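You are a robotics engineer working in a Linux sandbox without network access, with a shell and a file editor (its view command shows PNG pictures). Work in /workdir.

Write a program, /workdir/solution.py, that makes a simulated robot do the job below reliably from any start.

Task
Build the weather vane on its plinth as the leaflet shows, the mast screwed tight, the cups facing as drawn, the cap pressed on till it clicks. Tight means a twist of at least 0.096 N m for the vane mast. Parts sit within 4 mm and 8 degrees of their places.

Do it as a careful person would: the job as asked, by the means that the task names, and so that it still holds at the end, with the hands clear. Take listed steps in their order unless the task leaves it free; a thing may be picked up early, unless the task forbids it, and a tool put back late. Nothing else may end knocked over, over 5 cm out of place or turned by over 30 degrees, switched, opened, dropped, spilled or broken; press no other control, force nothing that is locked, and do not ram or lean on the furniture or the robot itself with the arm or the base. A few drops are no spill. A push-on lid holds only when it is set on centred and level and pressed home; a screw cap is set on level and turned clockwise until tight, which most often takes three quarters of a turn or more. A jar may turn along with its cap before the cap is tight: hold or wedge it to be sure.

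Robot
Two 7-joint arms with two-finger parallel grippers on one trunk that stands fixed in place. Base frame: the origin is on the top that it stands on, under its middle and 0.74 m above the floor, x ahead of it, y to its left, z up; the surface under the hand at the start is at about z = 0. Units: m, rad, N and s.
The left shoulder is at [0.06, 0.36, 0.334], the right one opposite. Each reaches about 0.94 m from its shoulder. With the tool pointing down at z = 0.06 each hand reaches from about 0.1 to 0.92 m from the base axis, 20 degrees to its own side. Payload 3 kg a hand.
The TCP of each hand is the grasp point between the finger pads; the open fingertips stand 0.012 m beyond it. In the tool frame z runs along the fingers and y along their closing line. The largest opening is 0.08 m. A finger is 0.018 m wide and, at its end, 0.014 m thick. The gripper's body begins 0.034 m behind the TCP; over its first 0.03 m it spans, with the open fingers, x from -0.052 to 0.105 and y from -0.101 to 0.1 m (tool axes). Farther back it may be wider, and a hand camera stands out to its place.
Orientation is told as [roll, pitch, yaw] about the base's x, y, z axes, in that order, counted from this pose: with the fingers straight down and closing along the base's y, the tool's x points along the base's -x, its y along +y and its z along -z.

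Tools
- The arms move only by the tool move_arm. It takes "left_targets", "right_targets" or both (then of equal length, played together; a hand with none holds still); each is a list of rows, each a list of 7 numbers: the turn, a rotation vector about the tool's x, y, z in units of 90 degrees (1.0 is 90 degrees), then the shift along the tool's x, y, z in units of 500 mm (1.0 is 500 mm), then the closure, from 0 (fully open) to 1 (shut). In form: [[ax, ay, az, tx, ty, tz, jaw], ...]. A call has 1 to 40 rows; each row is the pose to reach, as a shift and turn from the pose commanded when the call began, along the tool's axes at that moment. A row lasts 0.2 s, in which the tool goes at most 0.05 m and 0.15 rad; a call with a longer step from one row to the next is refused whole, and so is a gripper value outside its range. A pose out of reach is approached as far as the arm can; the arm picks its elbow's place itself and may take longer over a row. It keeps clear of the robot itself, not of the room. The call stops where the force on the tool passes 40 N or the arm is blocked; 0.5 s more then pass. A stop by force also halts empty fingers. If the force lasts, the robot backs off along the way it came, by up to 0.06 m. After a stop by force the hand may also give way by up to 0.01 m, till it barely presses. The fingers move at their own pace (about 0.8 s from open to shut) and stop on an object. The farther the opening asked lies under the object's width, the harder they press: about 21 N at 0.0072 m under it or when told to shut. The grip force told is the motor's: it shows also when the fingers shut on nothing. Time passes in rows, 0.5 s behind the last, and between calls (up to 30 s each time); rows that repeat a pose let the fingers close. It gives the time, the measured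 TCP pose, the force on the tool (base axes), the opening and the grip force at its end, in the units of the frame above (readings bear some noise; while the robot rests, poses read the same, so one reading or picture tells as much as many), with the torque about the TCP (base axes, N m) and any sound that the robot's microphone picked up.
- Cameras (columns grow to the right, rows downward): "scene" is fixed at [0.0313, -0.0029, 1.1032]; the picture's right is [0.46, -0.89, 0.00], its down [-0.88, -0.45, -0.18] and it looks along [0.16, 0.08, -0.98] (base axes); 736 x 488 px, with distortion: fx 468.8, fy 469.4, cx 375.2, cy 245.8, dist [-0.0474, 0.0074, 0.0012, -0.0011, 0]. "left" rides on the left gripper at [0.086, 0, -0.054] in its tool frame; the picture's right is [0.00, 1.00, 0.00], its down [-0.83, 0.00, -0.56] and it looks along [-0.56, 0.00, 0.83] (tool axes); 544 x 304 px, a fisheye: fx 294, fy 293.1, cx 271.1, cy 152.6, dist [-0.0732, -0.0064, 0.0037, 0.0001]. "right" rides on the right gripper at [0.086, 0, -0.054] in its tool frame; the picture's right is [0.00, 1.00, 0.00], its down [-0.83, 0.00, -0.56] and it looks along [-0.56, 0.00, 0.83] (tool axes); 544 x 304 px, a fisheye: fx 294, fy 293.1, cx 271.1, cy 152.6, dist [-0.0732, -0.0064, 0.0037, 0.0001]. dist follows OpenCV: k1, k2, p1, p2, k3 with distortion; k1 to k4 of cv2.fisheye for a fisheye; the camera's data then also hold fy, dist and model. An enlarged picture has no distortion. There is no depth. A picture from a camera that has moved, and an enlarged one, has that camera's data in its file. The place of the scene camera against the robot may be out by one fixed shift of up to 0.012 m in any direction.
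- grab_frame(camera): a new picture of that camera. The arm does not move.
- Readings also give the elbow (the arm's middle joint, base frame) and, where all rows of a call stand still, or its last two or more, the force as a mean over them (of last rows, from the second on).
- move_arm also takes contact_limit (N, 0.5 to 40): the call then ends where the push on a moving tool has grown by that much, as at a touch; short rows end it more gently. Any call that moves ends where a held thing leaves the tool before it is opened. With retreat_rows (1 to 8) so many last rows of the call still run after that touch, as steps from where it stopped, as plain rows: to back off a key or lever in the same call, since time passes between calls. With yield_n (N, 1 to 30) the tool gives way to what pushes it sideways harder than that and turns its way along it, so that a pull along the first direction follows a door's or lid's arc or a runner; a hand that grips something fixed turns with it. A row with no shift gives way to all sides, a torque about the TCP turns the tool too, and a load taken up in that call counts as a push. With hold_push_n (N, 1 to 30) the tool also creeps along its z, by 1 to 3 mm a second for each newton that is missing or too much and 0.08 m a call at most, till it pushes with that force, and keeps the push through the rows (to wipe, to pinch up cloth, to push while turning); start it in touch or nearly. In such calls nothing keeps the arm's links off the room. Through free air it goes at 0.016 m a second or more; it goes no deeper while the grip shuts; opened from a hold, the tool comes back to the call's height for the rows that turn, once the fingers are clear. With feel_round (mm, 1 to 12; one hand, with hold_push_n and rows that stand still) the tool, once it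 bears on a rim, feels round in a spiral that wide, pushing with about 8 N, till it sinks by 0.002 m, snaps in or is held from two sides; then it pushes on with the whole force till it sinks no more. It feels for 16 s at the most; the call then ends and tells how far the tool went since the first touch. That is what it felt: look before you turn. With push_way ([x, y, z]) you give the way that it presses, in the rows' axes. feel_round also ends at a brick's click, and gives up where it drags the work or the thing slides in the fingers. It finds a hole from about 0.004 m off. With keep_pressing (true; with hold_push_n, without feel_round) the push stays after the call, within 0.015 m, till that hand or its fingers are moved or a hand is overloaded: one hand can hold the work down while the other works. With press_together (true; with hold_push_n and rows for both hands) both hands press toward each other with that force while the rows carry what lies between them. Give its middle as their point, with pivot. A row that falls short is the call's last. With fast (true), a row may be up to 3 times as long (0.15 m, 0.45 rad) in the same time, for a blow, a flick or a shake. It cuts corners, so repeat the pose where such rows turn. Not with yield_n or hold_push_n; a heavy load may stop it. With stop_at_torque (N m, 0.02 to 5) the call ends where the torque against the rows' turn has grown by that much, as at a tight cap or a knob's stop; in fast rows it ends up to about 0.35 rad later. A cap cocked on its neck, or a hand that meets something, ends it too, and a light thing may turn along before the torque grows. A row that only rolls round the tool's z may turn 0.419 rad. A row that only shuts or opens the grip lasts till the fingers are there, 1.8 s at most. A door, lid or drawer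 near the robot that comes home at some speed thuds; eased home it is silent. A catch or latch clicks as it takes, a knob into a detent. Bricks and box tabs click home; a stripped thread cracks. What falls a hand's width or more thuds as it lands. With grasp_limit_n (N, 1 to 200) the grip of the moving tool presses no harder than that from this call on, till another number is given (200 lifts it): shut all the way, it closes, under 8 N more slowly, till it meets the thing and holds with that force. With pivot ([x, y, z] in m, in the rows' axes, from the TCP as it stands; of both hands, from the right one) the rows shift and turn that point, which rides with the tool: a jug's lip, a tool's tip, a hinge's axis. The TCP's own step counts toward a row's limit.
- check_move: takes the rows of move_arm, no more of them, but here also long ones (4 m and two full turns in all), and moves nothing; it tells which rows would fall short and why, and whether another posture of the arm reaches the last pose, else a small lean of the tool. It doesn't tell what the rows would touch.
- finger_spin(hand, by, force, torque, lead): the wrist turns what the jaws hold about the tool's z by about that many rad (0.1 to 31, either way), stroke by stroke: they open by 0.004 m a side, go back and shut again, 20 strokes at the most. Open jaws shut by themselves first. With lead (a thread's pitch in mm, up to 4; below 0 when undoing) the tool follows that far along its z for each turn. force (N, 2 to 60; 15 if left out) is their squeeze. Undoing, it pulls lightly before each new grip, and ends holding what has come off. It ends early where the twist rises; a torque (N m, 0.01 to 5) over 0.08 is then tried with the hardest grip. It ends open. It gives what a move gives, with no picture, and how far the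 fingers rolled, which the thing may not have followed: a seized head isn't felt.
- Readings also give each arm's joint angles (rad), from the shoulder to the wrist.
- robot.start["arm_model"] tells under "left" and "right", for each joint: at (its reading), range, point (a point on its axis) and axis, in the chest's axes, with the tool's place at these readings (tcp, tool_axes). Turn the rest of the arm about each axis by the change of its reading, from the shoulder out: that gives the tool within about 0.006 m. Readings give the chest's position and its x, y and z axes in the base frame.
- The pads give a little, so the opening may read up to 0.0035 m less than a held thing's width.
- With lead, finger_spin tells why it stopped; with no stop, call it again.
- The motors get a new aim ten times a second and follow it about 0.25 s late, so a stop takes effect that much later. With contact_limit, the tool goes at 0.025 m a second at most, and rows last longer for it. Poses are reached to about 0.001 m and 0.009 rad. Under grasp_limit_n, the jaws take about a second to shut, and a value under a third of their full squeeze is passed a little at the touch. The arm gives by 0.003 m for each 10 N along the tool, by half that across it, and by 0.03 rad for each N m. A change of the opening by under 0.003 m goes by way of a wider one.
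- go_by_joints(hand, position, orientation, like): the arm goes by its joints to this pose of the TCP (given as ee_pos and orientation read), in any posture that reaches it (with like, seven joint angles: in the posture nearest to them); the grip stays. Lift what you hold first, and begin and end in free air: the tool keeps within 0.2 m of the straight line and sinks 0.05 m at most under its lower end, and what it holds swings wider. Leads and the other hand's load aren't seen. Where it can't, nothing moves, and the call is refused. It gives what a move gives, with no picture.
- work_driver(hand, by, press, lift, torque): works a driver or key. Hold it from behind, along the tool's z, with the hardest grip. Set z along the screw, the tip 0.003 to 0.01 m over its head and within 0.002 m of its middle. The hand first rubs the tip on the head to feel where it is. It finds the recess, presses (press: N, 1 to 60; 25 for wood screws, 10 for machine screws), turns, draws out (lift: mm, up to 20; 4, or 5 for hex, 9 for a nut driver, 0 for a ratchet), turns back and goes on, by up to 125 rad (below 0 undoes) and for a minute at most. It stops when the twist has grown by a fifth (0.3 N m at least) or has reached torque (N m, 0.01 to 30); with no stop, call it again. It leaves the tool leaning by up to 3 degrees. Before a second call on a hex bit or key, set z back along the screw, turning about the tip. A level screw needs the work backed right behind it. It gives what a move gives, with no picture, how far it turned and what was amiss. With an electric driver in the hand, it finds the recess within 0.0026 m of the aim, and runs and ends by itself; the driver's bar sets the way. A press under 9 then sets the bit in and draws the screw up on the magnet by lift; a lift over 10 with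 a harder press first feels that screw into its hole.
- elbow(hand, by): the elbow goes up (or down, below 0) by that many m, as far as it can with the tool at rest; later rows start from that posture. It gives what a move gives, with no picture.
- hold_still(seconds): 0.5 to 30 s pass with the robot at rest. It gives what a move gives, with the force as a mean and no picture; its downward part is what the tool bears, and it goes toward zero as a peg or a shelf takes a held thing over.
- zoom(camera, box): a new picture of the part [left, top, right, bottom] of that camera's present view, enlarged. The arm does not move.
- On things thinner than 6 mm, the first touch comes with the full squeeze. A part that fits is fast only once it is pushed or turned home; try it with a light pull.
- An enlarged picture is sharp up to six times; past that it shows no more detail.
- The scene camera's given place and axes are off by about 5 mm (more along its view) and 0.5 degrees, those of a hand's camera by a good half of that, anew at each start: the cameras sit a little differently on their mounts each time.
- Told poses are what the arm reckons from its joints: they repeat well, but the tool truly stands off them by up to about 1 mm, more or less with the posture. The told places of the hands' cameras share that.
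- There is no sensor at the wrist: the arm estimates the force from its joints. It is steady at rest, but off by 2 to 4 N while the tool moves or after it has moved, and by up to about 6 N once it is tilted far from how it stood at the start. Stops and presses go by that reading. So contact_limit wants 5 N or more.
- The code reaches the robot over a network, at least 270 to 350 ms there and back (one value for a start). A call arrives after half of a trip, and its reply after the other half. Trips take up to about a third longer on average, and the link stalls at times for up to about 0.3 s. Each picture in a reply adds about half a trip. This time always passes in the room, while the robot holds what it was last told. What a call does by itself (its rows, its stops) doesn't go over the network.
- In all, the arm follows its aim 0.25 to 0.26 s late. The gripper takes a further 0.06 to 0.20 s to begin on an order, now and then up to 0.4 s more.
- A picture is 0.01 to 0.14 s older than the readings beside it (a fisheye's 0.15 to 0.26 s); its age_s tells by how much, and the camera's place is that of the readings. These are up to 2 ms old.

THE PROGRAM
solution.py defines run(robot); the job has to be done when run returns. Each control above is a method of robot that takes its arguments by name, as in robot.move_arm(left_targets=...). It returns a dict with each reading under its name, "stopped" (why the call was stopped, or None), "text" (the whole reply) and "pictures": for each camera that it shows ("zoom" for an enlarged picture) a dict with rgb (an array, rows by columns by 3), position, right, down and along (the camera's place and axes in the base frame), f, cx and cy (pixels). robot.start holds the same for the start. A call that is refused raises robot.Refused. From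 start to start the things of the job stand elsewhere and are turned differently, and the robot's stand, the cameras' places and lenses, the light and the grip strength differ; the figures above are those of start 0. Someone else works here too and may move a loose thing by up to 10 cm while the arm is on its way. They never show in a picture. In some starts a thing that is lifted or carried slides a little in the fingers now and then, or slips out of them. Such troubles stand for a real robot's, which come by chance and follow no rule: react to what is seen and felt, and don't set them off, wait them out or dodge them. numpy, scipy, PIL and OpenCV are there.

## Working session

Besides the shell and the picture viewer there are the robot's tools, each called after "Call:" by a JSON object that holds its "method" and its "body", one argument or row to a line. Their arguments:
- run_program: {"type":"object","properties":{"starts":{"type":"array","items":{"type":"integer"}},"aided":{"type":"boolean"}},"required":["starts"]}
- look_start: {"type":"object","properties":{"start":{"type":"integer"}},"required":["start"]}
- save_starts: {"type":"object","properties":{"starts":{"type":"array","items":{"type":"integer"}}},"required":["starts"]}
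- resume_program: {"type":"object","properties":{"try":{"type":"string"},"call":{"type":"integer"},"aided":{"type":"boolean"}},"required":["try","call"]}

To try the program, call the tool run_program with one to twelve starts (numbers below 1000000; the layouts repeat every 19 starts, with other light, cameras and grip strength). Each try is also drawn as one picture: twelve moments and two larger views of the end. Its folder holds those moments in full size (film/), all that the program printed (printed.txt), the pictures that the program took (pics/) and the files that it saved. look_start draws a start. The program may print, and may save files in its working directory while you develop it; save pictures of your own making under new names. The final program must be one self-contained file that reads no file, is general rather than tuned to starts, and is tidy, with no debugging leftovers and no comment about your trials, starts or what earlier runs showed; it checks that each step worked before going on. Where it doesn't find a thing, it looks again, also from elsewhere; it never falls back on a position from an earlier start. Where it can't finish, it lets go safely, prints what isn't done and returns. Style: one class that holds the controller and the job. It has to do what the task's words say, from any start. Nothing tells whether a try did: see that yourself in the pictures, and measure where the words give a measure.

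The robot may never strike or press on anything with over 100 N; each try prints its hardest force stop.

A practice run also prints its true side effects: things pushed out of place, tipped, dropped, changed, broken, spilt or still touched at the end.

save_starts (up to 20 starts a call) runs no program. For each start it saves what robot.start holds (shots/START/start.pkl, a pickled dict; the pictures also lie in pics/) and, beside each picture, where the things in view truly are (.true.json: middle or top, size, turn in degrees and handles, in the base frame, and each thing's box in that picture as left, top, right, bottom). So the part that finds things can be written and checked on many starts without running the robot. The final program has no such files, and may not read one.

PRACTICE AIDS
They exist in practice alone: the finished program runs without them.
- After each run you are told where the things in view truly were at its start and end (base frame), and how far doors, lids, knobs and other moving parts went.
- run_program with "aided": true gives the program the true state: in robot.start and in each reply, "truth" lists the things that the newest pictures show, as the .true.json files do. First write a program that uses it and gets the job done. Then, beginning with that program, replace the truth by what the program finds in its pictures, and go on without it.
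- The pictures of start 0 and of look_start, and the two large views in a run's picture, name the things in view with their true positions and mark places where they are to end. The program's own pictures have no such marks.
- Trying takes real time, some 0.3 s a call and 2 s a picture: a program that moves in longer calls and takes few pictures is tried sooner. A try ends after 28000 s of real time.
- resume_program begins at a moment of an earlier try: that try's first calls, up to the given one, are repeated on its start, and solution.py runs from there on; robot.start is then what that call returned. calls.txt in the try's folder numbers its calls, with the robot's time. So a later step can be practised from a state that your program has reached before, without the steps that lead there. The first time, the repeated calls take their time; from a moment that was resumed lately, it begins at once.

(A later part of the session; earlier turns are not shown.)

```bash
cd /workdir && sed -n 1,480p dev/p6_job.py
```

```text
# ----------------------------------------------------------------------------------------------------- the job

TOOL_DOWN = np.diag([-1.0, 1.0, -1.0])
COMPASS = ('red', 'green', 'blue', 'yellow')  # north, west, south, east: anticlockwise from above
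SPINDLE_TIP = 192 * MM
APPROACH = 0.06
SWEEP = PI / 3
PITCH = 1.0 * MM
SQUEEZE = [200]
PLATES = ('tile', 'fin', 'head')
CORNERS = box(2, 2, 2)

# How far a thing may be off from where it is expected: as a rule, and after a mishap.
RESTING = slack(3, 0.4, 5, 1), slack(6, 6, 12, 3), slack(6, 14, 14, 6)
HELD = slack(1.2, 2, 2), slack(4, 8, 8)
SEATED = slack(1, 1.5, 2, 1.5), slack(2, 4, 8, 4), slack(4, 10, 12, 9)
SWAYING = slack(0.8, 2.5, 1.2), slack(1, 4, 2), slack(1, 4, 7)
FIXED = slack(1, 0.3, 1), slack(2, 0.8, 2, 1.5)
# How a held part may have slid: down by so much, and round the closing line by so much.
SLIDES = [(0.012, 0), (0.024, 0)] + [(0.003, way * turn) for turn in (0.3, 0.6, 0.9, 1.2) for way in (1, -1)]


def make_thing(name, colour, base=None, place=(0, 0, 0), yaw=0.0, entry=None, proud=0):
    """A thing of the kit with its seat on another one.

    It first meets that one `entry` above the seat, and stays `proud` of it until it is screwed or pressed home.
    """
    m, local = KIT[name], yawed(yaw, np.array(place) * MM)
    seat = Record(base=base, local=local, entry=entry or m.peg or SPINDLE_TIP - local[2, 3], proud=proud * MM)
    return Record(name=name, colour=colour, model=m, seat=seat, T=None, built=base is None, handy=None, spot=None,
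                  spins=name in ('shaft', 'cross'))


def leaflet(plinth):
    """The steps of the leaflet.  Each is a list of parts, which may go on in any order."""
    quarters = [k * PI / 2 for k in range(4)]
    mast = make_thing('mast', 'wood', plinth, entry=11.2 * MM, proud=4)
    shaft = make_thing('shaft', 'wood', mast, (0, 0, 98.5), -PI / 2)
    cross = make_thing('cross', 'wood', mast, (0, 0, 160.5))
    return [[mast],
            [make_thing('tile', colour, plinth, rot(Z * way) @ (53, 0, 0), way + PI / 2)
             for way, colour in zip(quarters, COMPASS)],
            [make_thing('bead', 'white', mast, (0, 0, 84.5))],
            [shaft],
            [make_thing('fin', 'blue', shaft, (-80, 0, 16)), make_thing('head', 'red', shaft, (80, 0, 16))],
            [make_thing('spacer', 'black', mast, (0, 0, 118.5))],
            [cross],
            [make_thing('cup', colour, cross, rot(Z * way) @ (66, 0, 10), way - PI / 2)
             for way, colour in zip(quarters, ('white', 'white', 'white', 'red'))],
            [make_thing('cap', 'black', mast, (0, 0, 184.3), proud=1)]]


def among(thing, things):
    return any(thing is other for other in things)


def levelled(T):
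    return yawed(heading(T[:3, 0]), T[:3, 3])


class VaneBuilder:
    """The controller and the job.  A move that goes wrong raises RuntimeError, and the step is taken up again."""

    def __init__(self, robot):
        self.robot, self.reading = robot, robot.start
        self.hands = [self.make_hand('left', 1), self.make_hand('right', -1)]
        self.hands[0].other, self.hands[1].other = self.hands[::-1]
        self.plinth = make_thing('plinth', 'brown')
        self.steps = leaflet(self.plinth)
        self.parts = [part for step in self.steps for part in step]
        self.board = Record(model=BOARD, T=pose((0.3, 0, 0.02)), built=True)
        self.walls = np.array([0.72, 0.53])
        self.stand = as_balls([(-0.01, 0, z) for z in np.arange(0, 1, 0.04)] + [(0.04, 0, 0.04)], 0.06)
        self.fixtures, self.free, self.pins = self.stand, np.zeros((0, 3)), None
        self.unsure, self.clicked, self.tried, self.suspect = True, False, None, None
        self.failures, self.mishaps, self.screwed = [], 0, 0.0
        self.random = np.random.default_rng(0)
        self.read()

    def make_hand(self, name, side):
        start = self.robot.start
        picture = start['pictures'][name]
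        hand = Record(name=name, side=side, arm=make_arm(start['arm_model'][name], np.array(start['chest position'])),
                      lens=picture, aim=self.told_pose(name), closure=0.0, load=None, grasp=None, trail=[],
                      refused=[], work=None, square=False, calibrated=False)
        axes = np.stack([picture['right'], picture['down'], picture['along']], 1)
        hand.mount = inv(hand.aim) @ pose(picture['position'], rot(rotvec(axes)))
        hand.rest = pose((0.36, 0.38 * side, 0.52), TOOL_DOWN @ rot(Y * 0.25))
        hand.rest_q = inverse(hand.arm, hand.rest)[0][0]
        return hand

    @property
    def floor(self):
        return 0.03 if self.plinth.T is None else self.plinth.T[2, 3] - PLINTH_HEIGHT

    def ground(self, points):
        """The height of the table, the board or the plinth under each point."""
        if self.plinth.T is None:
            return self.floor
        return self.floor + PLINTH_HEIGHT * lies_over(self.plinth, points) - BOARD_HEIGHT * ~lies_over(self.board, points)

    def place(self, seat):
        """The pose of a seat, also of one on a part that is still to be built in."""
        return (seat.base.T if seat.base.built else self.place(seat.base.seat)) @ seat.local

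    def goal(self, seat):
        """The pose of a seat, as if what it is on did not lean."""
        T = self.place(seat)
        return pose(T[:3, 3], (levelled(T @ inv(seat.local)) @ seat.local)[:3, :3])

    # ------------------------------------------------------------------------------------------------- the steps

    def build(self):
        """Takes the leaflet's steps, and then sees once more to the arrow and the rotor, which turn freely."""
        steps = self.steps + [step for step in self.steps if step[0].seat.base.spins]
        try:
            while steps:
                self.take_step(steps[0])
                del steps[0]
        except (RuntimeError, self.robot.Refused) as trouble:
            print(f'Stopped, as {trouble}.')
        self.withdraw()
        left = dict.fromkeys(part.name for step in steps for part in step)
        print(f'Not done: {", ".join(left)}.' if left else 'The weather vane is built.')

    def take_step(self, step):
        self.failures, self.mishaps = [], 0
        for _ in range(60):
            try:
                if self.advance(step):
                    return
            except (RuntimeError, self.robot.Refused) as trouble:
                self.mishaps += 1 if self.tried else 3
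                if self.mishaps > 8 + 2 * len(step):
                    raise
                print(f'Trying again, as {trouble}.')
                if self.tried:
                    self.failures.append((self.tried.hand, self.tried.q))
                    self.suspect = self.tried.part
                self.unsure = True
        raise RuntimeError('the step makes no headway')

    def advance(self, step):
        """Makes the next move of a step, and tells whether that ended it."""
        self.tried = None
        for hand in self.hands:
            self.back_off(hand)
        holder = next((hand for hand in self.hands if hand.load), None)
        waiting = [part for part in step if not part.built]
        if holder:
            self.deliver(holder, among(holder.load, waiting))
        elif self.unsure:
            self.survey()
        elif waiting:
            self.pick(self.next_pick(waiting))
        else:
            finish = {'mast': self.tighten, 'fin': self.true_up, 'cup': self.true_up, 'cap': self.press_home}
            if step[0].name in finish:
                finish[step[0].name](*step)
            return True
        return False

    def next_pick(self, waiting):
        """A way to take a part that will be hard to get at later, else one of the step, else one in its way."""
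        loose = [part for part in self.parts if not part.built and part.T is not None]
        later = [part for part in loose if part.name not in PLATES and not among(part, waiting)]
        waiting = [part for part in waiting if part.T is not None]
        for part in later:
            if part.handy is None:
                part.handy = self.will_be_handy(part, part.T)
        plans = itertools.chain((self.plan_aside(part) for part in later if not part.handy),
                                (self.plan(part, part.seat, self.surroundings(part)) for part in waiting),
                                (self.plan_aside(part, anyhow) for anyhow in (False, True) for part in waiting),
                                (self.plan_aside(part) for part in loose for other in waiting
                                 if part is not other and norm((part.T - other.T)[:3, 3]) < 0.12))
        plan = next(filter(None, plans), None)
        if not plan:
            raise RuntimeError('no part of it can be reached' if waiting else 'a part is not to be seen')
        return plan[0]

    def deliver(self, hand, due):
        """Sets the held part into its seat if it is due and the grip suits; else stands it on the board."""
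        part = hand.load
        self.inspect(hand, part, HELD)
        option = self.plan_held(hand, part.seat) if due and not part.spot else None
        if option:
            self.set_in(option)
        else:
            self.set_aside(hand, itertools.chain(self.spots(part), self.spots(part, anyhow=True)))

    def withdraw(self):
        """Puts down what a hand still holds, and takes both hands clear."""
        for hand in sorted(self.hands * 2, key=lambda hand: hand.load is None):
            try:
                self.back_off(hand)
                if hand.load:
                    self.set_aside(hand, self.spots(hand.load, anyhow=True))
                self.travel(hand, hand.rest, hand.rest_q)
            except (RuntimeError, self.robot.Refused) as trouble:
                print(f'The {hand.name} hand is not clear yet, as {trouble}.')

    # ---------------------------------------------------------------------------------------------- handling parts

    def go_to(self, option):
        """Takes the hand to where an option begins."""
        hand, self.tried = option.hand, option
        self.make_room(option)
        if not hand.load:
            self.open(hand, option.opening)
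        self.travel(hand, option.start, option.start_q)
        hand.work = option
        if option.seat:
            hand.grasp = hand.grasp @ inv(option.same)
            self.read()

    def reach_for(self, option, leeways):
        """Takes a close look at the part, then brings the fingers to it.  By a flat one they feel for the ground."""
        hand, part, expected = option.hand, option.part, option.part.T
        self.go_to(option)
        if not self.inspect(hand, part, leeways):
            raise RuntimeError(f'the {part.name} is not where it was')
        if gap_between(part.model, expected, part.T) > 0.015:
            raise RuntimeError(f'the {part.name} has moved')
        T = part.T @ inv(expected) @ option.T
        room = self.headroom(T, hand_model(round(option.opening / MM)).boxes)
        if np.ptp(part.model.corners @ part.T[2, :3]) > 0.012:
            self.move(hand, shifted(T, Z * max(0, 0.7 * MM - room)), pace=8 * MM)
            if norm((hand.T - hand.aim)[:3, 3]) > 4 * MM:
                raise RuntimeError(f'the fingers met something by the {part.name}')
        else:
            self.move(hand, shifted(T, Z * (5 * MM - room)), pace=8 * MM)
            self.move(hand, shifted(T, -Z * (4 * MM + room)), pace=0.7 * MM, contact_limit=7)
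            self.move(hand, shifted(hand.aim, Z * 0.5 * MM))

    def pick(self, option):
        hand, part = option.hand, option.part
        self.reach_for(option, RESTING)
        self.open(hand, 0, limit=SQUEEZE[0] if option.grip.flat else 200)
        if not max(2 * MM, option.grip.width - 8 * MM) < hand.opening < option.grip.width + 2.5 * MM:
            raise RuntimeError(f'the fingers missed the {part.name}')
        hand.load, hand.grasp, part.lay = part, inv(hand.T) @ part.T, part.T
        hand.square = part.name != 'cup' and abs(option.grip.T[2, 1]) < 0.01
        self.clicked = False
        self.move(hand, shifted(hand.aim, Z * 0.012), shifted(hand.aim, Z * 0.05), pace=0.01)
        hand.work = None

    def holding(self, hand, T):
        """The pose of the tool that holds its part at T."""
        tool = T @ inv(hand.grasp)
        if norm(rotvec((inv(tool) @ hand.T)[:3, :3])) > 0.25:
            raise RuntimeError(f'the {hand.load.name} has slid in the fingers')
        return tool

    def let_go(self, hand):
        """Opens the fingers and draws them back."""
        hand.load = None
        self.open(hand, hand.work.opening)
        back = -hand.aim[:3, 2]
        self.move(hand, shifted(hand.aim, 0.01 * back), shifted(hand.aim, APPROACH * back), pace=0.015)
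        hand.work = None

    def back_off(self, hand):
        """Takes a hand whose work was broken off straight up into free air."""
        option, hand.work = hand.work, None
        if option:
            if not hand.load:
                self.open(hand, option.opening)
            rise = max(option.start[2, 3], option.T[2, 3] + 0.04) - hand.T[2, 3]
            if rise > 0:
                self.move(hand, shifted(hand.aim, Z * rise), pace=8 * MM)

    def set_aside(self, hand, spots):
        part = hand.load
        option = next(filter(None, (self.plan_held(hand, spot) for spot in spots)), None)
        part.spot = part.handy = None
        if not option:
            raise RuntimeError(f'there is no place for the {part.name}')
        self.go_to(option)
        self.inspect(hand, part, HELD)
        T = self.holding(hand, option.own)
        self.move(hand, shifted(T, Z * 0.012), pace=0.015)
        self.move(hand, shifted(T, -Z * 1.5 * MM), pace=MM, contact_limit=8)
        self.move(hand, shifted(hand.T, Z * 0.8 * MM))  # a part that is let go under load tips over
        part.T = option.own
        self.let_go(hand)
        if not self.inspect(hand, part, RESTING):
            raise RuntimeError(f'the {part.name} did not stay where it was put')

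    def set_in(self, option):
        """Sets the held part into its seat, watched by the other hand, and sees that it stays there."""
        hand, part, seat = option.hand, option.part, option.seat
        self.go_to(option)
        self.post_watcher(option)
        self.find_hole(hand, part)
        rest = max(option.drop, seat.proud)
        for beyond in 1.5 * MM, 3 * MM, 4.5 * MM:
            level = (self.unloaded(seat.base) @ seat.local)[2, 3] + rest
            reach = max(0, (hand.aim @ hand.grasp)[2, 3] - level + beyond)
            self.move(hand, shifted(hand.aim, -Z * reach), pace=max(1.5 * MM, reach / 20), contact_limit=10)
            self.watch(hand, part)
            if self.height(part) < rest + 2.5 * MM:
                break
        else:
            raise RuntimeError(f'the {part.name} sticks on its way in')
        self.turn_true(hand, seat.base)
        self.let_go(hand)
        self.check_seated(hand, part, seat.proud)

    def check_seated(self, hand, part, proud=0.0):
        part.T, part.built = shifted(self.place(part.seat), Z * proud), True
        part.built = self.watch(hand, part) and self.sits(part)
        if not part.built:
            raise RuntimeError(f'the {part.name} does not sit right')

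    def find_hole(self, hand, part):
        """Pecks at the seat, correcting after each peck and spiralling out, until the part's tip is in."""
        entry, tip, lag = part.seat.entry, -Z * part.model.peg, np.zeros(3)
        for peck in range(20):
            if not self.watch(hand, part):
                raise RuntimeError(f'the {part.name} is not to be seen at its seat')
            if self.height(part) < entry - 2 * MM:
                return
            lag += (apply(hand.aim @ hand.grasp, tip) - apply(part.T, tip) - lag) * (0.5, 0.5, 0)
            spiral = 0.4 * MM * np.sqrt(max(0, peck - 2)) * rot(Z * 2.4 * peck)[:, 0]
            aim = self.holding(hand, shifted(self.goal(part.seat), Z * entry + lag + spiral))
            above = shifted(aim, Z * 6 * MM)
            if peck:
                lift = shifted(hand.aim, Z * (above - hand.aim)[2, 3])
                self.move(hand, lift, above, above, shifted(aim, -Z * 3.5 * MM), pace=2.5 * MM)
            else:
                self.move(hand, shifted(aim, Z * 0.012), above, pace=5 * MM)
        raise RuntimeError(f'the {part.name} does not go in')

    def height(self, part):
        return (inv(self.place(part.seat)) @ part.T)[2, 3]

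    def sits(self, part):
        off = inv(self.place(part.seat)) @ part.T
        for same in part.model.same:
            T = off @ same
            error = angle(T[:3, 2], Z) if len(part.model.same) >= 12 else norm(rotvec(T[:3, :3]))
            if error < 0.11 and norm(T[:3, 3] - Z * np.clip(T[2, 3], 0, part.seat.proud)) < 3.5 * MM:
                return True
        return False

    def askew(self, base):
        """How far the arrow or the rotor has to turn to face as drawn."""
        return wrap(heading(self.place(base.seat)[:3, 0]) - heading(base.T[:3, 0])) if base.spins else 0

    def turn_true(self, hand, base):
        """Turns the arrow or the rotor to face as drawn, by the part that the hand holds in it."""
        turn = np.clip(self.askew(base), -0.35, 0.35)
        if abs(turn) > 0.015:
            self.swing(hand, base.T[:3, 3], turn)
            self.carry(base, twisted(base.T, np.append(np.zeros(5), turn), base.T[:3, 3]))

    def swing(self, hand, point, turn):
        """Turns the tool about the upright through a point."""
        twists = np.linspace(0, (0, 0, 0, 0, 0, turn), 2 + int(abs(turn) / 0.04))[1:]
        self.move(hand, *(twisted(hand.aim, twist, point) for twist in twists), pace=8 * MM)

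    def true_up(self, *parts):
        """Sees that the arrow or the rotor, with these parts in it, faces as drawn."""
        base = parts[0].seat.base
        if abs(self.askew(base)) > 0.024 + 0.01 * self.mishaps:
            option = self.best_way(parts, lambda part: [grip for grip in part.model.grips if grip.cost < RESCUE])
            self.reach_for(option, SEATED)
            self.post_watcher(option)
            self.open(option.hand, 0)
            self.watch(option.hand, option.part)
            self.turn_true(option.hand, base)
            self.let_go(option.hand)
            self.check_seated(option.hand, option.part)
            if abs(self.askew(base)) > 0.024:
                raise RuntimeError(f'the {base.name} does not face as drawn')

    def best_way(self, parts, grips_of, roll=0):
        """The best way to bring a hand to one of some built parts; `roll` weighs room for the wrist to turn."""
        options = [option for hand, part in itertools.product(self.hands, parts)
                   for option in self.pickings(hand, part, grips_of(part), self.surroundings(part))]
        for option in options:
            option.cost += roll * (option.q[6] - (option.hand.arm.low[6] + option.hand.arm.high[6]) / 2) ** 2
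        plan = self.cheapest([[option] for option in options])
        if not plan:
            raise RuntimeError(f'the {parts[0].name} is out of reach')
        return plan[0]

    def tighten(self, mast):
        """Spins the mast down by its spindle, then turns it tight by the post, which gives the fingers more hold."""
        self.spin_down(mast)
        option = self.plan_sweep(mast)
        hand = option.hand
        self.reach_for(option, SEATED)
        for stroke in range(2):
            if stroke:
                self.swing(hand, mast.T[:3, 3], SWEEP)
            self.open(hand, 0, limit=28)
            self.swing(hand, mast.T[:3, 3], -SWEEP)
            self.open(hand, option.opening)
        self.let_go(hand)
        self.post_watcher(option)
        self.check_seated(hand, mast)
        if self.height(mast) > 1.8 * MM:
            self.screwed = mast.seat.proud - self.height(mast) - MM
            raise RuntimeError('the mast is not screwed home')
        mast.T = self.place(mast.seat)

    def spin_down(self, mast):
        """Spins the mast till it is down by its thread's length and resists, or till the fingers slip on it."""
        option = self.best_way([mast], lambda part: grips([(0, 0, 173)], Y, 6, leans=[0]), roll=1)
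        hand = option.hand
        self.reach_for(option, SEATED)
        for _ in range(7):
            turn = (mast.seat.proud - self.screwed) / PITCH * 2 * PI
            reply = self.call('finger_spin', hand=hand.name, by=np.clip(turn + 1.5, 1, 31), force=40, lead=PITCH / MM)
            hand.aim, hand.closure = hand.T, 1 - hand.opening / 0.08
            self.screwed += reply['fingers rolled'] / (2 * PI) * PITCH
            if turn - reply['fingers rolled'] < (1 if reply['stopped'] else -1):
                break
        else:
            raise RuntimeError('the mast binds on its thread')
        self.let_go(hand)
        mast.T = self.place(mast.seat)

    def press_home(self, cap):
        """Presses the cap with the shut fingertips, harder each time, until it has clicked and is right down."""
        option = self.best_way([cap], lambda part: grips([(0, 0, 33)], Y, 0, leans=[0]))
        hand = option.hand
        self.reach_for(option, SEATED)
        self.open(hand, 0)
        above = hand.aim
        for limit in 14, 25, 32:
            if limit < 30 or not self.clicked:
                self.move(hand, shifted(above, -Z * 0.02), pace=MM, contact_limit=limit)
                self.move(hand, above, pace=5 * MM)
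        self.let_go(hand)
        cap.built = self.inspect(hand, cap, SEATED) and self.sits(cap)
        if not (cap.built and self.clicked):
            raise RuntimeError('the cap has not clicked home')
        self.unsure = True

    # --------------------------------------------------------------------------------------------------- planning

    def plan(self, part, seat, balls):
        """The best pair of a way to take the part and a way to bring it to the seat with that same grip."""
        chains = []
        for hand in self.hands:
            pickings = self.pickings(hand, part, part.model.grips, balls)
            usable = [grip for grip in part.model.grips if any(option.grip is grip for option in pickings)]
            settings = self.settings(hand, part, usable, seat, balls, 4.5 * MM)
            chains += [[first, then] for first in pickings for then in settings if then.grip is first.grip]
        return self.cheapest(chains)

    def plan_held(self, hand, seat):
        held = Record(T=inv(hand.grasp), width=hand.opening, cost=0.0)
        options = self.settings(hand, hand.load, [held], seat, self.surroundings(hand.load), 1.5 * MM)
        return (self.cheapest([[option] for option in options]) or [None])[0]

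    def plan_aside(self, part, anyhow=False):
        """A way to move a part to a spot where it will be handy, or just to any free spot."""
        balls = self.surroundings(part)
        pickings = [[option] for hand in self.hands for option in self.pickings(hand, part, part.model.grips, balls)]
        if not self.cheapest(pickings):
            return None
        for spot in self.spots(part, anyhow):
            plan = self.plan(part, spot, balls)
            if plan:
                part.spot = spot
                return plan
        return None

    def plan_sweep(self, mast):
        """A way to take the mast by its post from which the hand can swing clockwise round it."""
        chains, balls, post = [], self.surroundings(mast), grips([(0, 0, 72)], Y, 20)
        for hand in self.hands:
            options = self.pickings(hand, mast, post, balls)
            for first in options:
                turned = [yawed(-SWEEP * share)[:3, :3] @ first.T[:3, :3] for share in (0, 0.5, 1)]
```

```bash
cd /workdir && sed -n 481,770p dev/p6_job.py
```

```text
                chain = [option for R in turned for option in options if option.grip is first.grip
                         and np.allclose(option.T[:3, :3], R, atol=0.05) and norm(option.q - first.q) < 1.6]
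                chains += [chain] * (len(chain) == 3)
        plan = self.cheapest(chains)
        if not plan:
            raise RuntimeError('there is no room to tighten the mast')
        plan[0].postures = np.vstack([option.postures for option in plan])
        return plan[0]

    def will_be_handy(self, part, T):
        """Whether the part, lying at T, can be taken to its seat when its turn comes."""
        turn = next(k for k, step in enumerate(self.steps) if among(part, step))
        before = [other for step in self.steps[:turn] for other in step if not other.built]
        ghosts = [as_balls(apply(self.place(other.seat), other.model.points))
                  for other in before + self.steps[turn] if other is not part]
        plan = self.plan(Record(model=part.model, T=T), part.seat,
                         np.concatenate([self.surroundings(part, *before), *ghosts]))
        return bool(plan) and sum(option.cost for option in plan) < 9

    def spots(self, part, anyhow=False):
        """Free places on the board where the part will be handy, the roomiest first; it rests no less upright there."""
        if part.spot:
            yield part.spot
        m, things = part.model, np.concatenate([apply(thing.T, thing.model.points) for thing in self.known(part)])
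        others = np.concatenate([things, self.fixtures[:, :3]])[:, :2]
        merit = (cdist(self.free[:, :2], things[:, :2]).min(1).clip(max=m.radius + 0.06)
                 + 0.6 * cdist(self.free[:, :2], others).min(1).clip(max=m.radius + 0.025)
                 + 0.7 * norm(self.free - self.plinth.T[:3, 3]).clip(max=0.26)
                 - 0.1 * norm(self.free - part.T[:3, 3]) + self.random.normal(0, 0.008, len(self.free)))
        rests = itertools.cycle(rest for rest in m.rests if rest[2] < min(0.9, 0.2 - part.T[2, 2]))
        for k, rest in zip(np.argsort(-merit)[:40], rests):
            turn = rot(Z * self.random.uniform(-PI, PI)) @ aligning(rest, -Z)
            T = pose(self.free[k] - turn @ m.middle - Z * ((m.corners - m.middle) @ turn[2]).min(), turn)
            if cdist(apply(T, m.points)[:, :2], others).min() > 0.01 and (anyhow or self.will_be_handy(part, T)):
                yield Record(base=self.board, local=inv(self.board.T) @ T, entry=0.02)

    def pickings(self, hand, part, grips_, balls):
        """The ways in which the hand reaches the part where it lies."""
        options = []
        for grip, same in itertools.product(grips_, part.model.same):
            T, opening = part.T @ same @ grip.T, min(0.08, grip.width + 0.018)
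            rise = max(0, MM - self.headroom(T, hand_model(round(opening / MM)).boxes)) if T[2, 2] < 0.1 else np.inf
            if (rise < 3 * MM and abs(part.T[2, 1]) > 0.9) if grip.flat else rise < 8 * MM:
                T = shifted(T, Z * rise)
                options.append(Record(grip=grip, T=T, start=shifted(T, -APPROACH * T[:3, 2]), opening=opening, seat=None,
                                      own=part.T, spare=2.5 * MM, cost=grip.cost + 1 + T[2, 2] + 150 * rise))
        return self.in_reach(hand, part, options, balls)

    def settings(self, hand, part, grips_, seat, balls, spare):
        """The ways in which the hand reaches a seat with the part, with so much room to spare."""
        options, goal = [], self.goal(seat)
        for grip, same in itertools.product(grips_, part.model.same):
            T, opening = goal @ same @ grip.T, min(0.08, grip.width + 0.012)
            if T[2, 2] < 0.2 and (grip.cost < RESCUE or seat.base is self.board):
                rise = max(0, MM - self.headroom(T, hand_model(round(opening / MM)).boxes))
                T = shifted(T, Z * rise)
                options.append(Record(grip=grip, T=T, start=shifted(T, Z * (seat.entry + 0.025)), opening=opening,
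                                      seat=seat, same=same, own=shifted(goal, Z * rise), spare=spare,
                                      cost=1 + T[2, 2] + (150 * rise if rise < 8 * MM else np.inf)))
        return self.in_reach(hand, part, options, balls)

    def in_reach(self, hand, part, options, balls):
        if not options:
            return []
        starts, start_costs = inverse(hand.arm, [option.start for option in options])
        ends, end_costs = inverse(hand.arm, [option.T for option in options], starts)
        balls = np.concatenate([balls, self.robot_balls(hand.other, hand.other.rest_q)])
        for option, start, end, cost in zip(options, starts, ends, np.maximum(start_costs, end_costs)):
            option.hand, option.part, option.start_q, option.q, option.balls = hand, part, start, end, balls
            option.checks = [self.arm_risk, self.hand_risk]
            option.cost += cost + 0.02 * norm(start - hand.q) ** 2 + 3 * max(0, -0.06 - hand.side * option.T[1, 3])
            failures = [norm(end - q) < 0.5 for other, q in self.failures if other is hand]
            option.cost += 0.4 * len(failures) + 2 * sum(failures) ** 3 + (np.inf if norm(end - start) > 0.8 else 0)
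        return [option for option in options if option.cost < 50]

    @staticmethod
    def cheapest(chains):
        """The chain of options with the least cost.  Risks add to the cost and are only worked out where needed."""
        queue = sorted((sum(option.cost for option in chain), k) for k, chain in enumerate(chains))
        while queue:
            bound, k = heapq.heappop(queue)
            option = max(chains[k], key=lambda option: len(option.checks))
            if sum(option.cost for option in chains[k]) <= bound:
                if not option.checks:
                    return chains[k]
                option.cost += option.checks.pop()(option)
            total = sum(option.cost for option in chains[k])
            if np.isfinite(total):
                heapq.heappush(queue, (total, k))
        return None

    @staticmethod
    def hand_risk(option):
        """How near the hand comes to other things.  Where the spindle is in its way, the part slides the last bit."""
        T, boxes, option.drop = option.T, hand_model(round(option.opening / MM)).boxes, 0.0
        balls = option.balls[norm(option.balls[:, :3] - apply(T, -0.09 * Z)) < 0.21 + option.balls[:, 3]]
        top = option.seat.entry + 0.025 if option.seat else 0.05
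        if option.seat:
            drops = np.arange(0, max(MM, option.seat.entry - 0.025), 4 * MM)
            first = bisect.bisect(drops, False, key=lambda drop: box_gap(shifted(T, Z * drop), boxes, balls) > 5 * MM)
            option.drop = drops[min(first, len(drops) - 1)]
        own, T = shifted(option.own, Z * option.drop), shifted(T, Z * option.drop)
        retreat = [shifted(T, -back * T[:3, 2]) for back in (0, 0.015, 0.035, APPROACH)]
        option.path = [shifted(T, Z * rise) for rise in np.linspace(0, top - option.drop, 3)] + retreat[1:]
        gap = 1
        for step in option.path:
            gap = min(gap, box_gap(step, boxes, balls))
            if gap < option.spare:
                return np.inf
        own = as_balls(apply(own, option.part.model.points))
        if any(box_gap(step, boxes, own) < 0.7 * MM for step in retreat):
            return np.inf
        return 2 * max(0, 1 - gap / 0.012) ** 2 + 15 * option.drop

    def arm_risk(self, option):
        option.postures, costs = inverse(option.hand.arm, [option.path[k] for k in (0, 2, -1)], option.q)
        gaps = self.gaps(option.hand, option.postures, hand_model(round(option.opening / MM)).boxes, option.balls)
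        return 0 if np.isfinite(costs).all() and gaps.min() > min(option.spare, 2.5 * MM) else np.inf

    def headroom(self, T, boxes):
        """How high some boxes that ride with the tool are above the ground."""
        corners = apply(T, boxes[:, :1] + boxes[:, 1:] * CORNERS)
        return (corners[..., 2] - self.ground(corners)).min()

    def known(self, *left_out):
        return [t for t in (self.plinth, *self.parts) if t.T is not None and not among(t, left_out)]

    def surroundings(self, *left_out):
        """Balls for all that the hands must keep clear of.  The plinth's top counts as ground instead."""
        return np.concatenate([self.fixtures] + [as_balls(apply(t.T, t.model.points) - Z * 4 * MM * (t is self.plinth))
                                                 for t in self.known(*left_out)])

    @staticmethod
    def robot_balls(hand, q):
        """Balls round an arm and its hand, with some room to spare."""
        T, balls = links(hand.arm, q[None])
        grid = [(0, y, z, 40) for y in (-70, -35, 0, 35, 70) for z in (-55, -95, -130)]
        grid += [(0, y, -8, 24) for y in (-45, -15, 15, 45)] + [(88, 0, -60, 30), (50, 0, -80, 25), (-40, 0, -60, 28)]
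        grid = np.array(grid) * MM
        return np.concatenate([balls[0], np.hstack([apply(T[0], grid[:, :3]), grid[:, 3:]])]) + (0, 0, 0, 0.015)

    def gaps(self, hand, postures, boxes, balls):
        """For each posture, the least distance of the arm and its hand from the balls and the walls."""
        result = []
        for T, own in zip(*links(hand.arm, postures)):
            moving = own[4:]
            high = balls[balls[:, 2] + balls[:, 3] > (moving[:, 2] - moving[:, 3]).min() - 0.03]
            middles, halves = apply(T, boxes[:, 0]), boxes[:, 1] @ np.abs(T[:3, :3]).T
            result.append(min(box_gap(T, boxes, np.concatenate([balls, own[:13]])),
                              (cdist(moving[:, :3], high[:, :3]) - moving[:, 3:] - high[:, 3]).min(initial=1),
                              (self.walls - (middles + halves)[:, :2]).min(),
                              (self.walls - moving[:, :2] - moving[:, 3:]).min(),
                              (moving[:, 2] - moving[:, 3]).min() - self.floor,
                              self.headroom(T, boxes) + 2.5 * MM))
        return np.array(result)

    def hand_boxes(self, hand):
        boxes = hand_model(round(hand.opening / MM)).boxes
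        if hand.load is None:
            return boxes
        return np.concatenate([boxes, [bounds(apply(hand.grasp, solid)) for solid in hand.load.model.solids]])

    def make_room(self, option):
        """Sends the other arm to rest if it stands in the way of an option."""
        hand = option.hand
        boxes, balls = hand_model(round(option.opening / MM)).boxes, self.robot_balls(hand.other, hand.other.q)
        if self.gaps(hand, np.vstack([option.postures, option.start_q]), boxes, balls).min() < 2.5 * MM:
            self.park(hand.other)

    def park(self, hand):
        """Sends an arm to rest, after the other one if that is in its way."""
        for mover in hand, hand.other, hand:
            if norm(hand.q - hand.rest_q) > 0.2:
                self.follow(mover, self.route(mover, mover.rest_q) or [], mover.rest)

    def travel(self, hand, T, q):
        """Goes through free air to a pose and posture."""
        for rounds in 2, 4, 6, 8:
            route = self.route(hand, q, rounds)
            if route is not None and self.follow(hand, route, T):
                return
            self.park(hand.other)
        raise RuntimeError('there is no free way for the arm')

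    def follow(self, hand, route, end):
        """Goes along a route, and tells whether the arm took every leg of it."""
        for q in route:
            T = end if q is route[-1] else forward(hand.arm, q[None])[0][0]
            hand.trail.append(hand.q)
            try:
                reply = self.call('go_by_joints', hand=hand.name, position=T[:3, 3].tolist(), like=q.tolist(),
                                  orientation=Rotation.from_matrix(T[:3, :3] @ TOOL_DOWN).as_euler('xyz').tolist())
            except self.robot.Refused:
                hand.refused.append(np.append(hand.q, q))
                return False
            self.after_move(hand, T, reply)
        return True

    def route(self, hand, goal, rounds=2):
        """The postures on the shortest free way to another one; None if no way is found."""
        if norm(goal - hand.q) < 1e-3:
            return []
        boxes, ends = self.hand_boxes(hand), np.array([hand.q, goal])
        balls = np.concatenate([self.surroundings(hand.load), self.robot_balls(hand.other, hand.other.q)])
        end_gaps, end_places = self.gaps(hand, ends, boxes, balls), forward(hand.arm, ends)[0][:, :3, 3]

        def risk(first, last):
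            if any(norm(leg - np.append(first, last)) < 0.3 for leg in hand.refused):
                return np.inf
            postures = np.linspace(first, last, 4 + int(np.abs(last - first) @ (20, 20, 12, 14, 6, 6, 3)))
            places = forward(hand.arm, postures)[0][:, :3, 3]
            line = np.linspace(places[0], places[-1], 20)
            if cdist(places, line).min(1).max() > 0.17 or places[:, 2].min() < line[:, 2].min() - 0.04:
                return np.inf
            need, worst = (end_gaps + 0.08 * cdist(places, end_places)).min(1).clip(max=0.02) - 2 * MM, 0
            for k in (2, 0, 1, 3):
                gaps = self.gaps(hand, postures[k::4], boxes, balls)
                if (gaps < need[k::4].clip(max=8 * MM)).any():
                    return np.inf
                worst = max(worst, (need[k::4] - gaps).max())
            return 250 * worst

        nodes, risks = np.vstack([ends, hand.rest_q, *hand.trail[-3:]]), {}
        for _ in range(rounds):
            vias = self.vias(hand, ends)
            nodes = np.vstack([nodes, vias[self.gaps(hand, vias, boxes, balls) > 8 * MM]])
            lengths = 0.7 + cdist(nodes, nodes)
            for leg in risks:
                lengths[leg] = lengths[leg[::-1]] = lengths[leg] + risks[leg]
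            for _ in range(200):
                before, way = dijkstra(lengths, indices=0, return_predecessors=True)[1], [1]
                while way[0] > 0:
                    way.insert(0, before[way[0]])
                if way[0] < 0:
                    break
                leg = next((leg for leg in zip(way, way[1:]) if leg not in risks and leg[::-1] not in risks), None)
                if leg is None:
                    return list(nodes[way[1:]])
                risks[leg] = risk(*nodes[list(leg)])
                lengths[leg] = lengths[leg[::-1]] = lengths[leg] + risks[leg]
        return None

    def vias(self, hand, ends, count=24):
        """Random postures round the ends of a way and between them, mostly higher up."""
        seeds = ends[0] + self.random.uniform(-1, 2, (count, 1)).clip(0, 1) * (ends[1] - ends[0])
        twists = self.random.normal((0, 0.03 * hand.side, 0.15, 0, 0, 0), [0.07] * 3 + [0.15] * 3, (count, 6))
        twists *= self.random.uniform(0.2, 1.5, (count, 1))
        postures, costs = inverse(hand.arm, [twisted(T, twist, T[:3, 3])
                                             for T, twist in zip(forward(hand.arm, seeds)[0], twists)], seeds)
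        return postures[np.isfinite(costs)]

    # ---------------------------------------------------------------------------------------------------- looking

    def look(self, hand, centre, radius):
        """An enlarged picture of a ball of space from a hand's camera."""
        local = apply(inv(hand.T @ hand.mount), centre)
        lens, off_axis = hand.lens, angle(local, Z)
        size = np.array(lens['rgb'].shape[1::-1])
        pixel = lens['f'] * off_axis * (1 + lens['dist'][0] * off_axis ** 2) * unit(local[:2])
        half = np.clip(lens['f'] * radius / norm(local), 45, 150)
        middle = np.clip(pixel + (lens['cx'], lens['cy']), half, size - half)
        return self.zoom(hand, [*(middle - half), *(middle + half)])

    def zoom(self, hand, frame):
        picture = self.robot.zoom(camera=hand.name, box=[int(v) for v in frame])['pictures']['zoom']
        return make_view(picture['rgb'], hand.T @ hand.mount, picture['f'], picture['cx'], picture['cy'])

    def calibrate(self, hand):
        """Finds how the camera sits on the hand from its view of the open fingers."""
        views = [self.look(hand, apply(hand.T, (0, side * 0.05, -0.003)), 0.028) for side in (1, -1)]
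        fingers = Record(model=OPEN_FINGERS, T=hand.T, pivot=hand.mount[:3, 3], slack=slack(5, 0.35, 0.35))
        fit(views, [fingers])
        if fingers.match > 0.75:
            hand.mount, hand.calibrated = inv(fingers.T) @ hand.T @ hand.mount, True

    def overview(self, first):
        """Enlarged pictures of the board from above by both hands; after the first ones, from somewhere else."""
        views = []
        for hand in self.hands:
            ahead, aside = (0, 0) if first else self.random.uniform((-0.02, -0.08), (0.12, 0.08))
            T = pose((0.31 + ahead, self.board.T[1, 3] + hand.side * (0.24 + aside), 0.365),
                     TOOL_DOWN @ rot(Y * (0.3 + 2 * ahead)))
            self.open(hand, 0.08)
            self.travel(hand, T, inverse(hand.arm, T)[0][0])
        for hand in self.hands:
            if not hand.calibrated:
                self.calibrate(hand)
            views += [self.zoom(hand, (left, 10, left + 220, 230)) for left in (40, 162, 284) if hand.calibrated]
        return views
```

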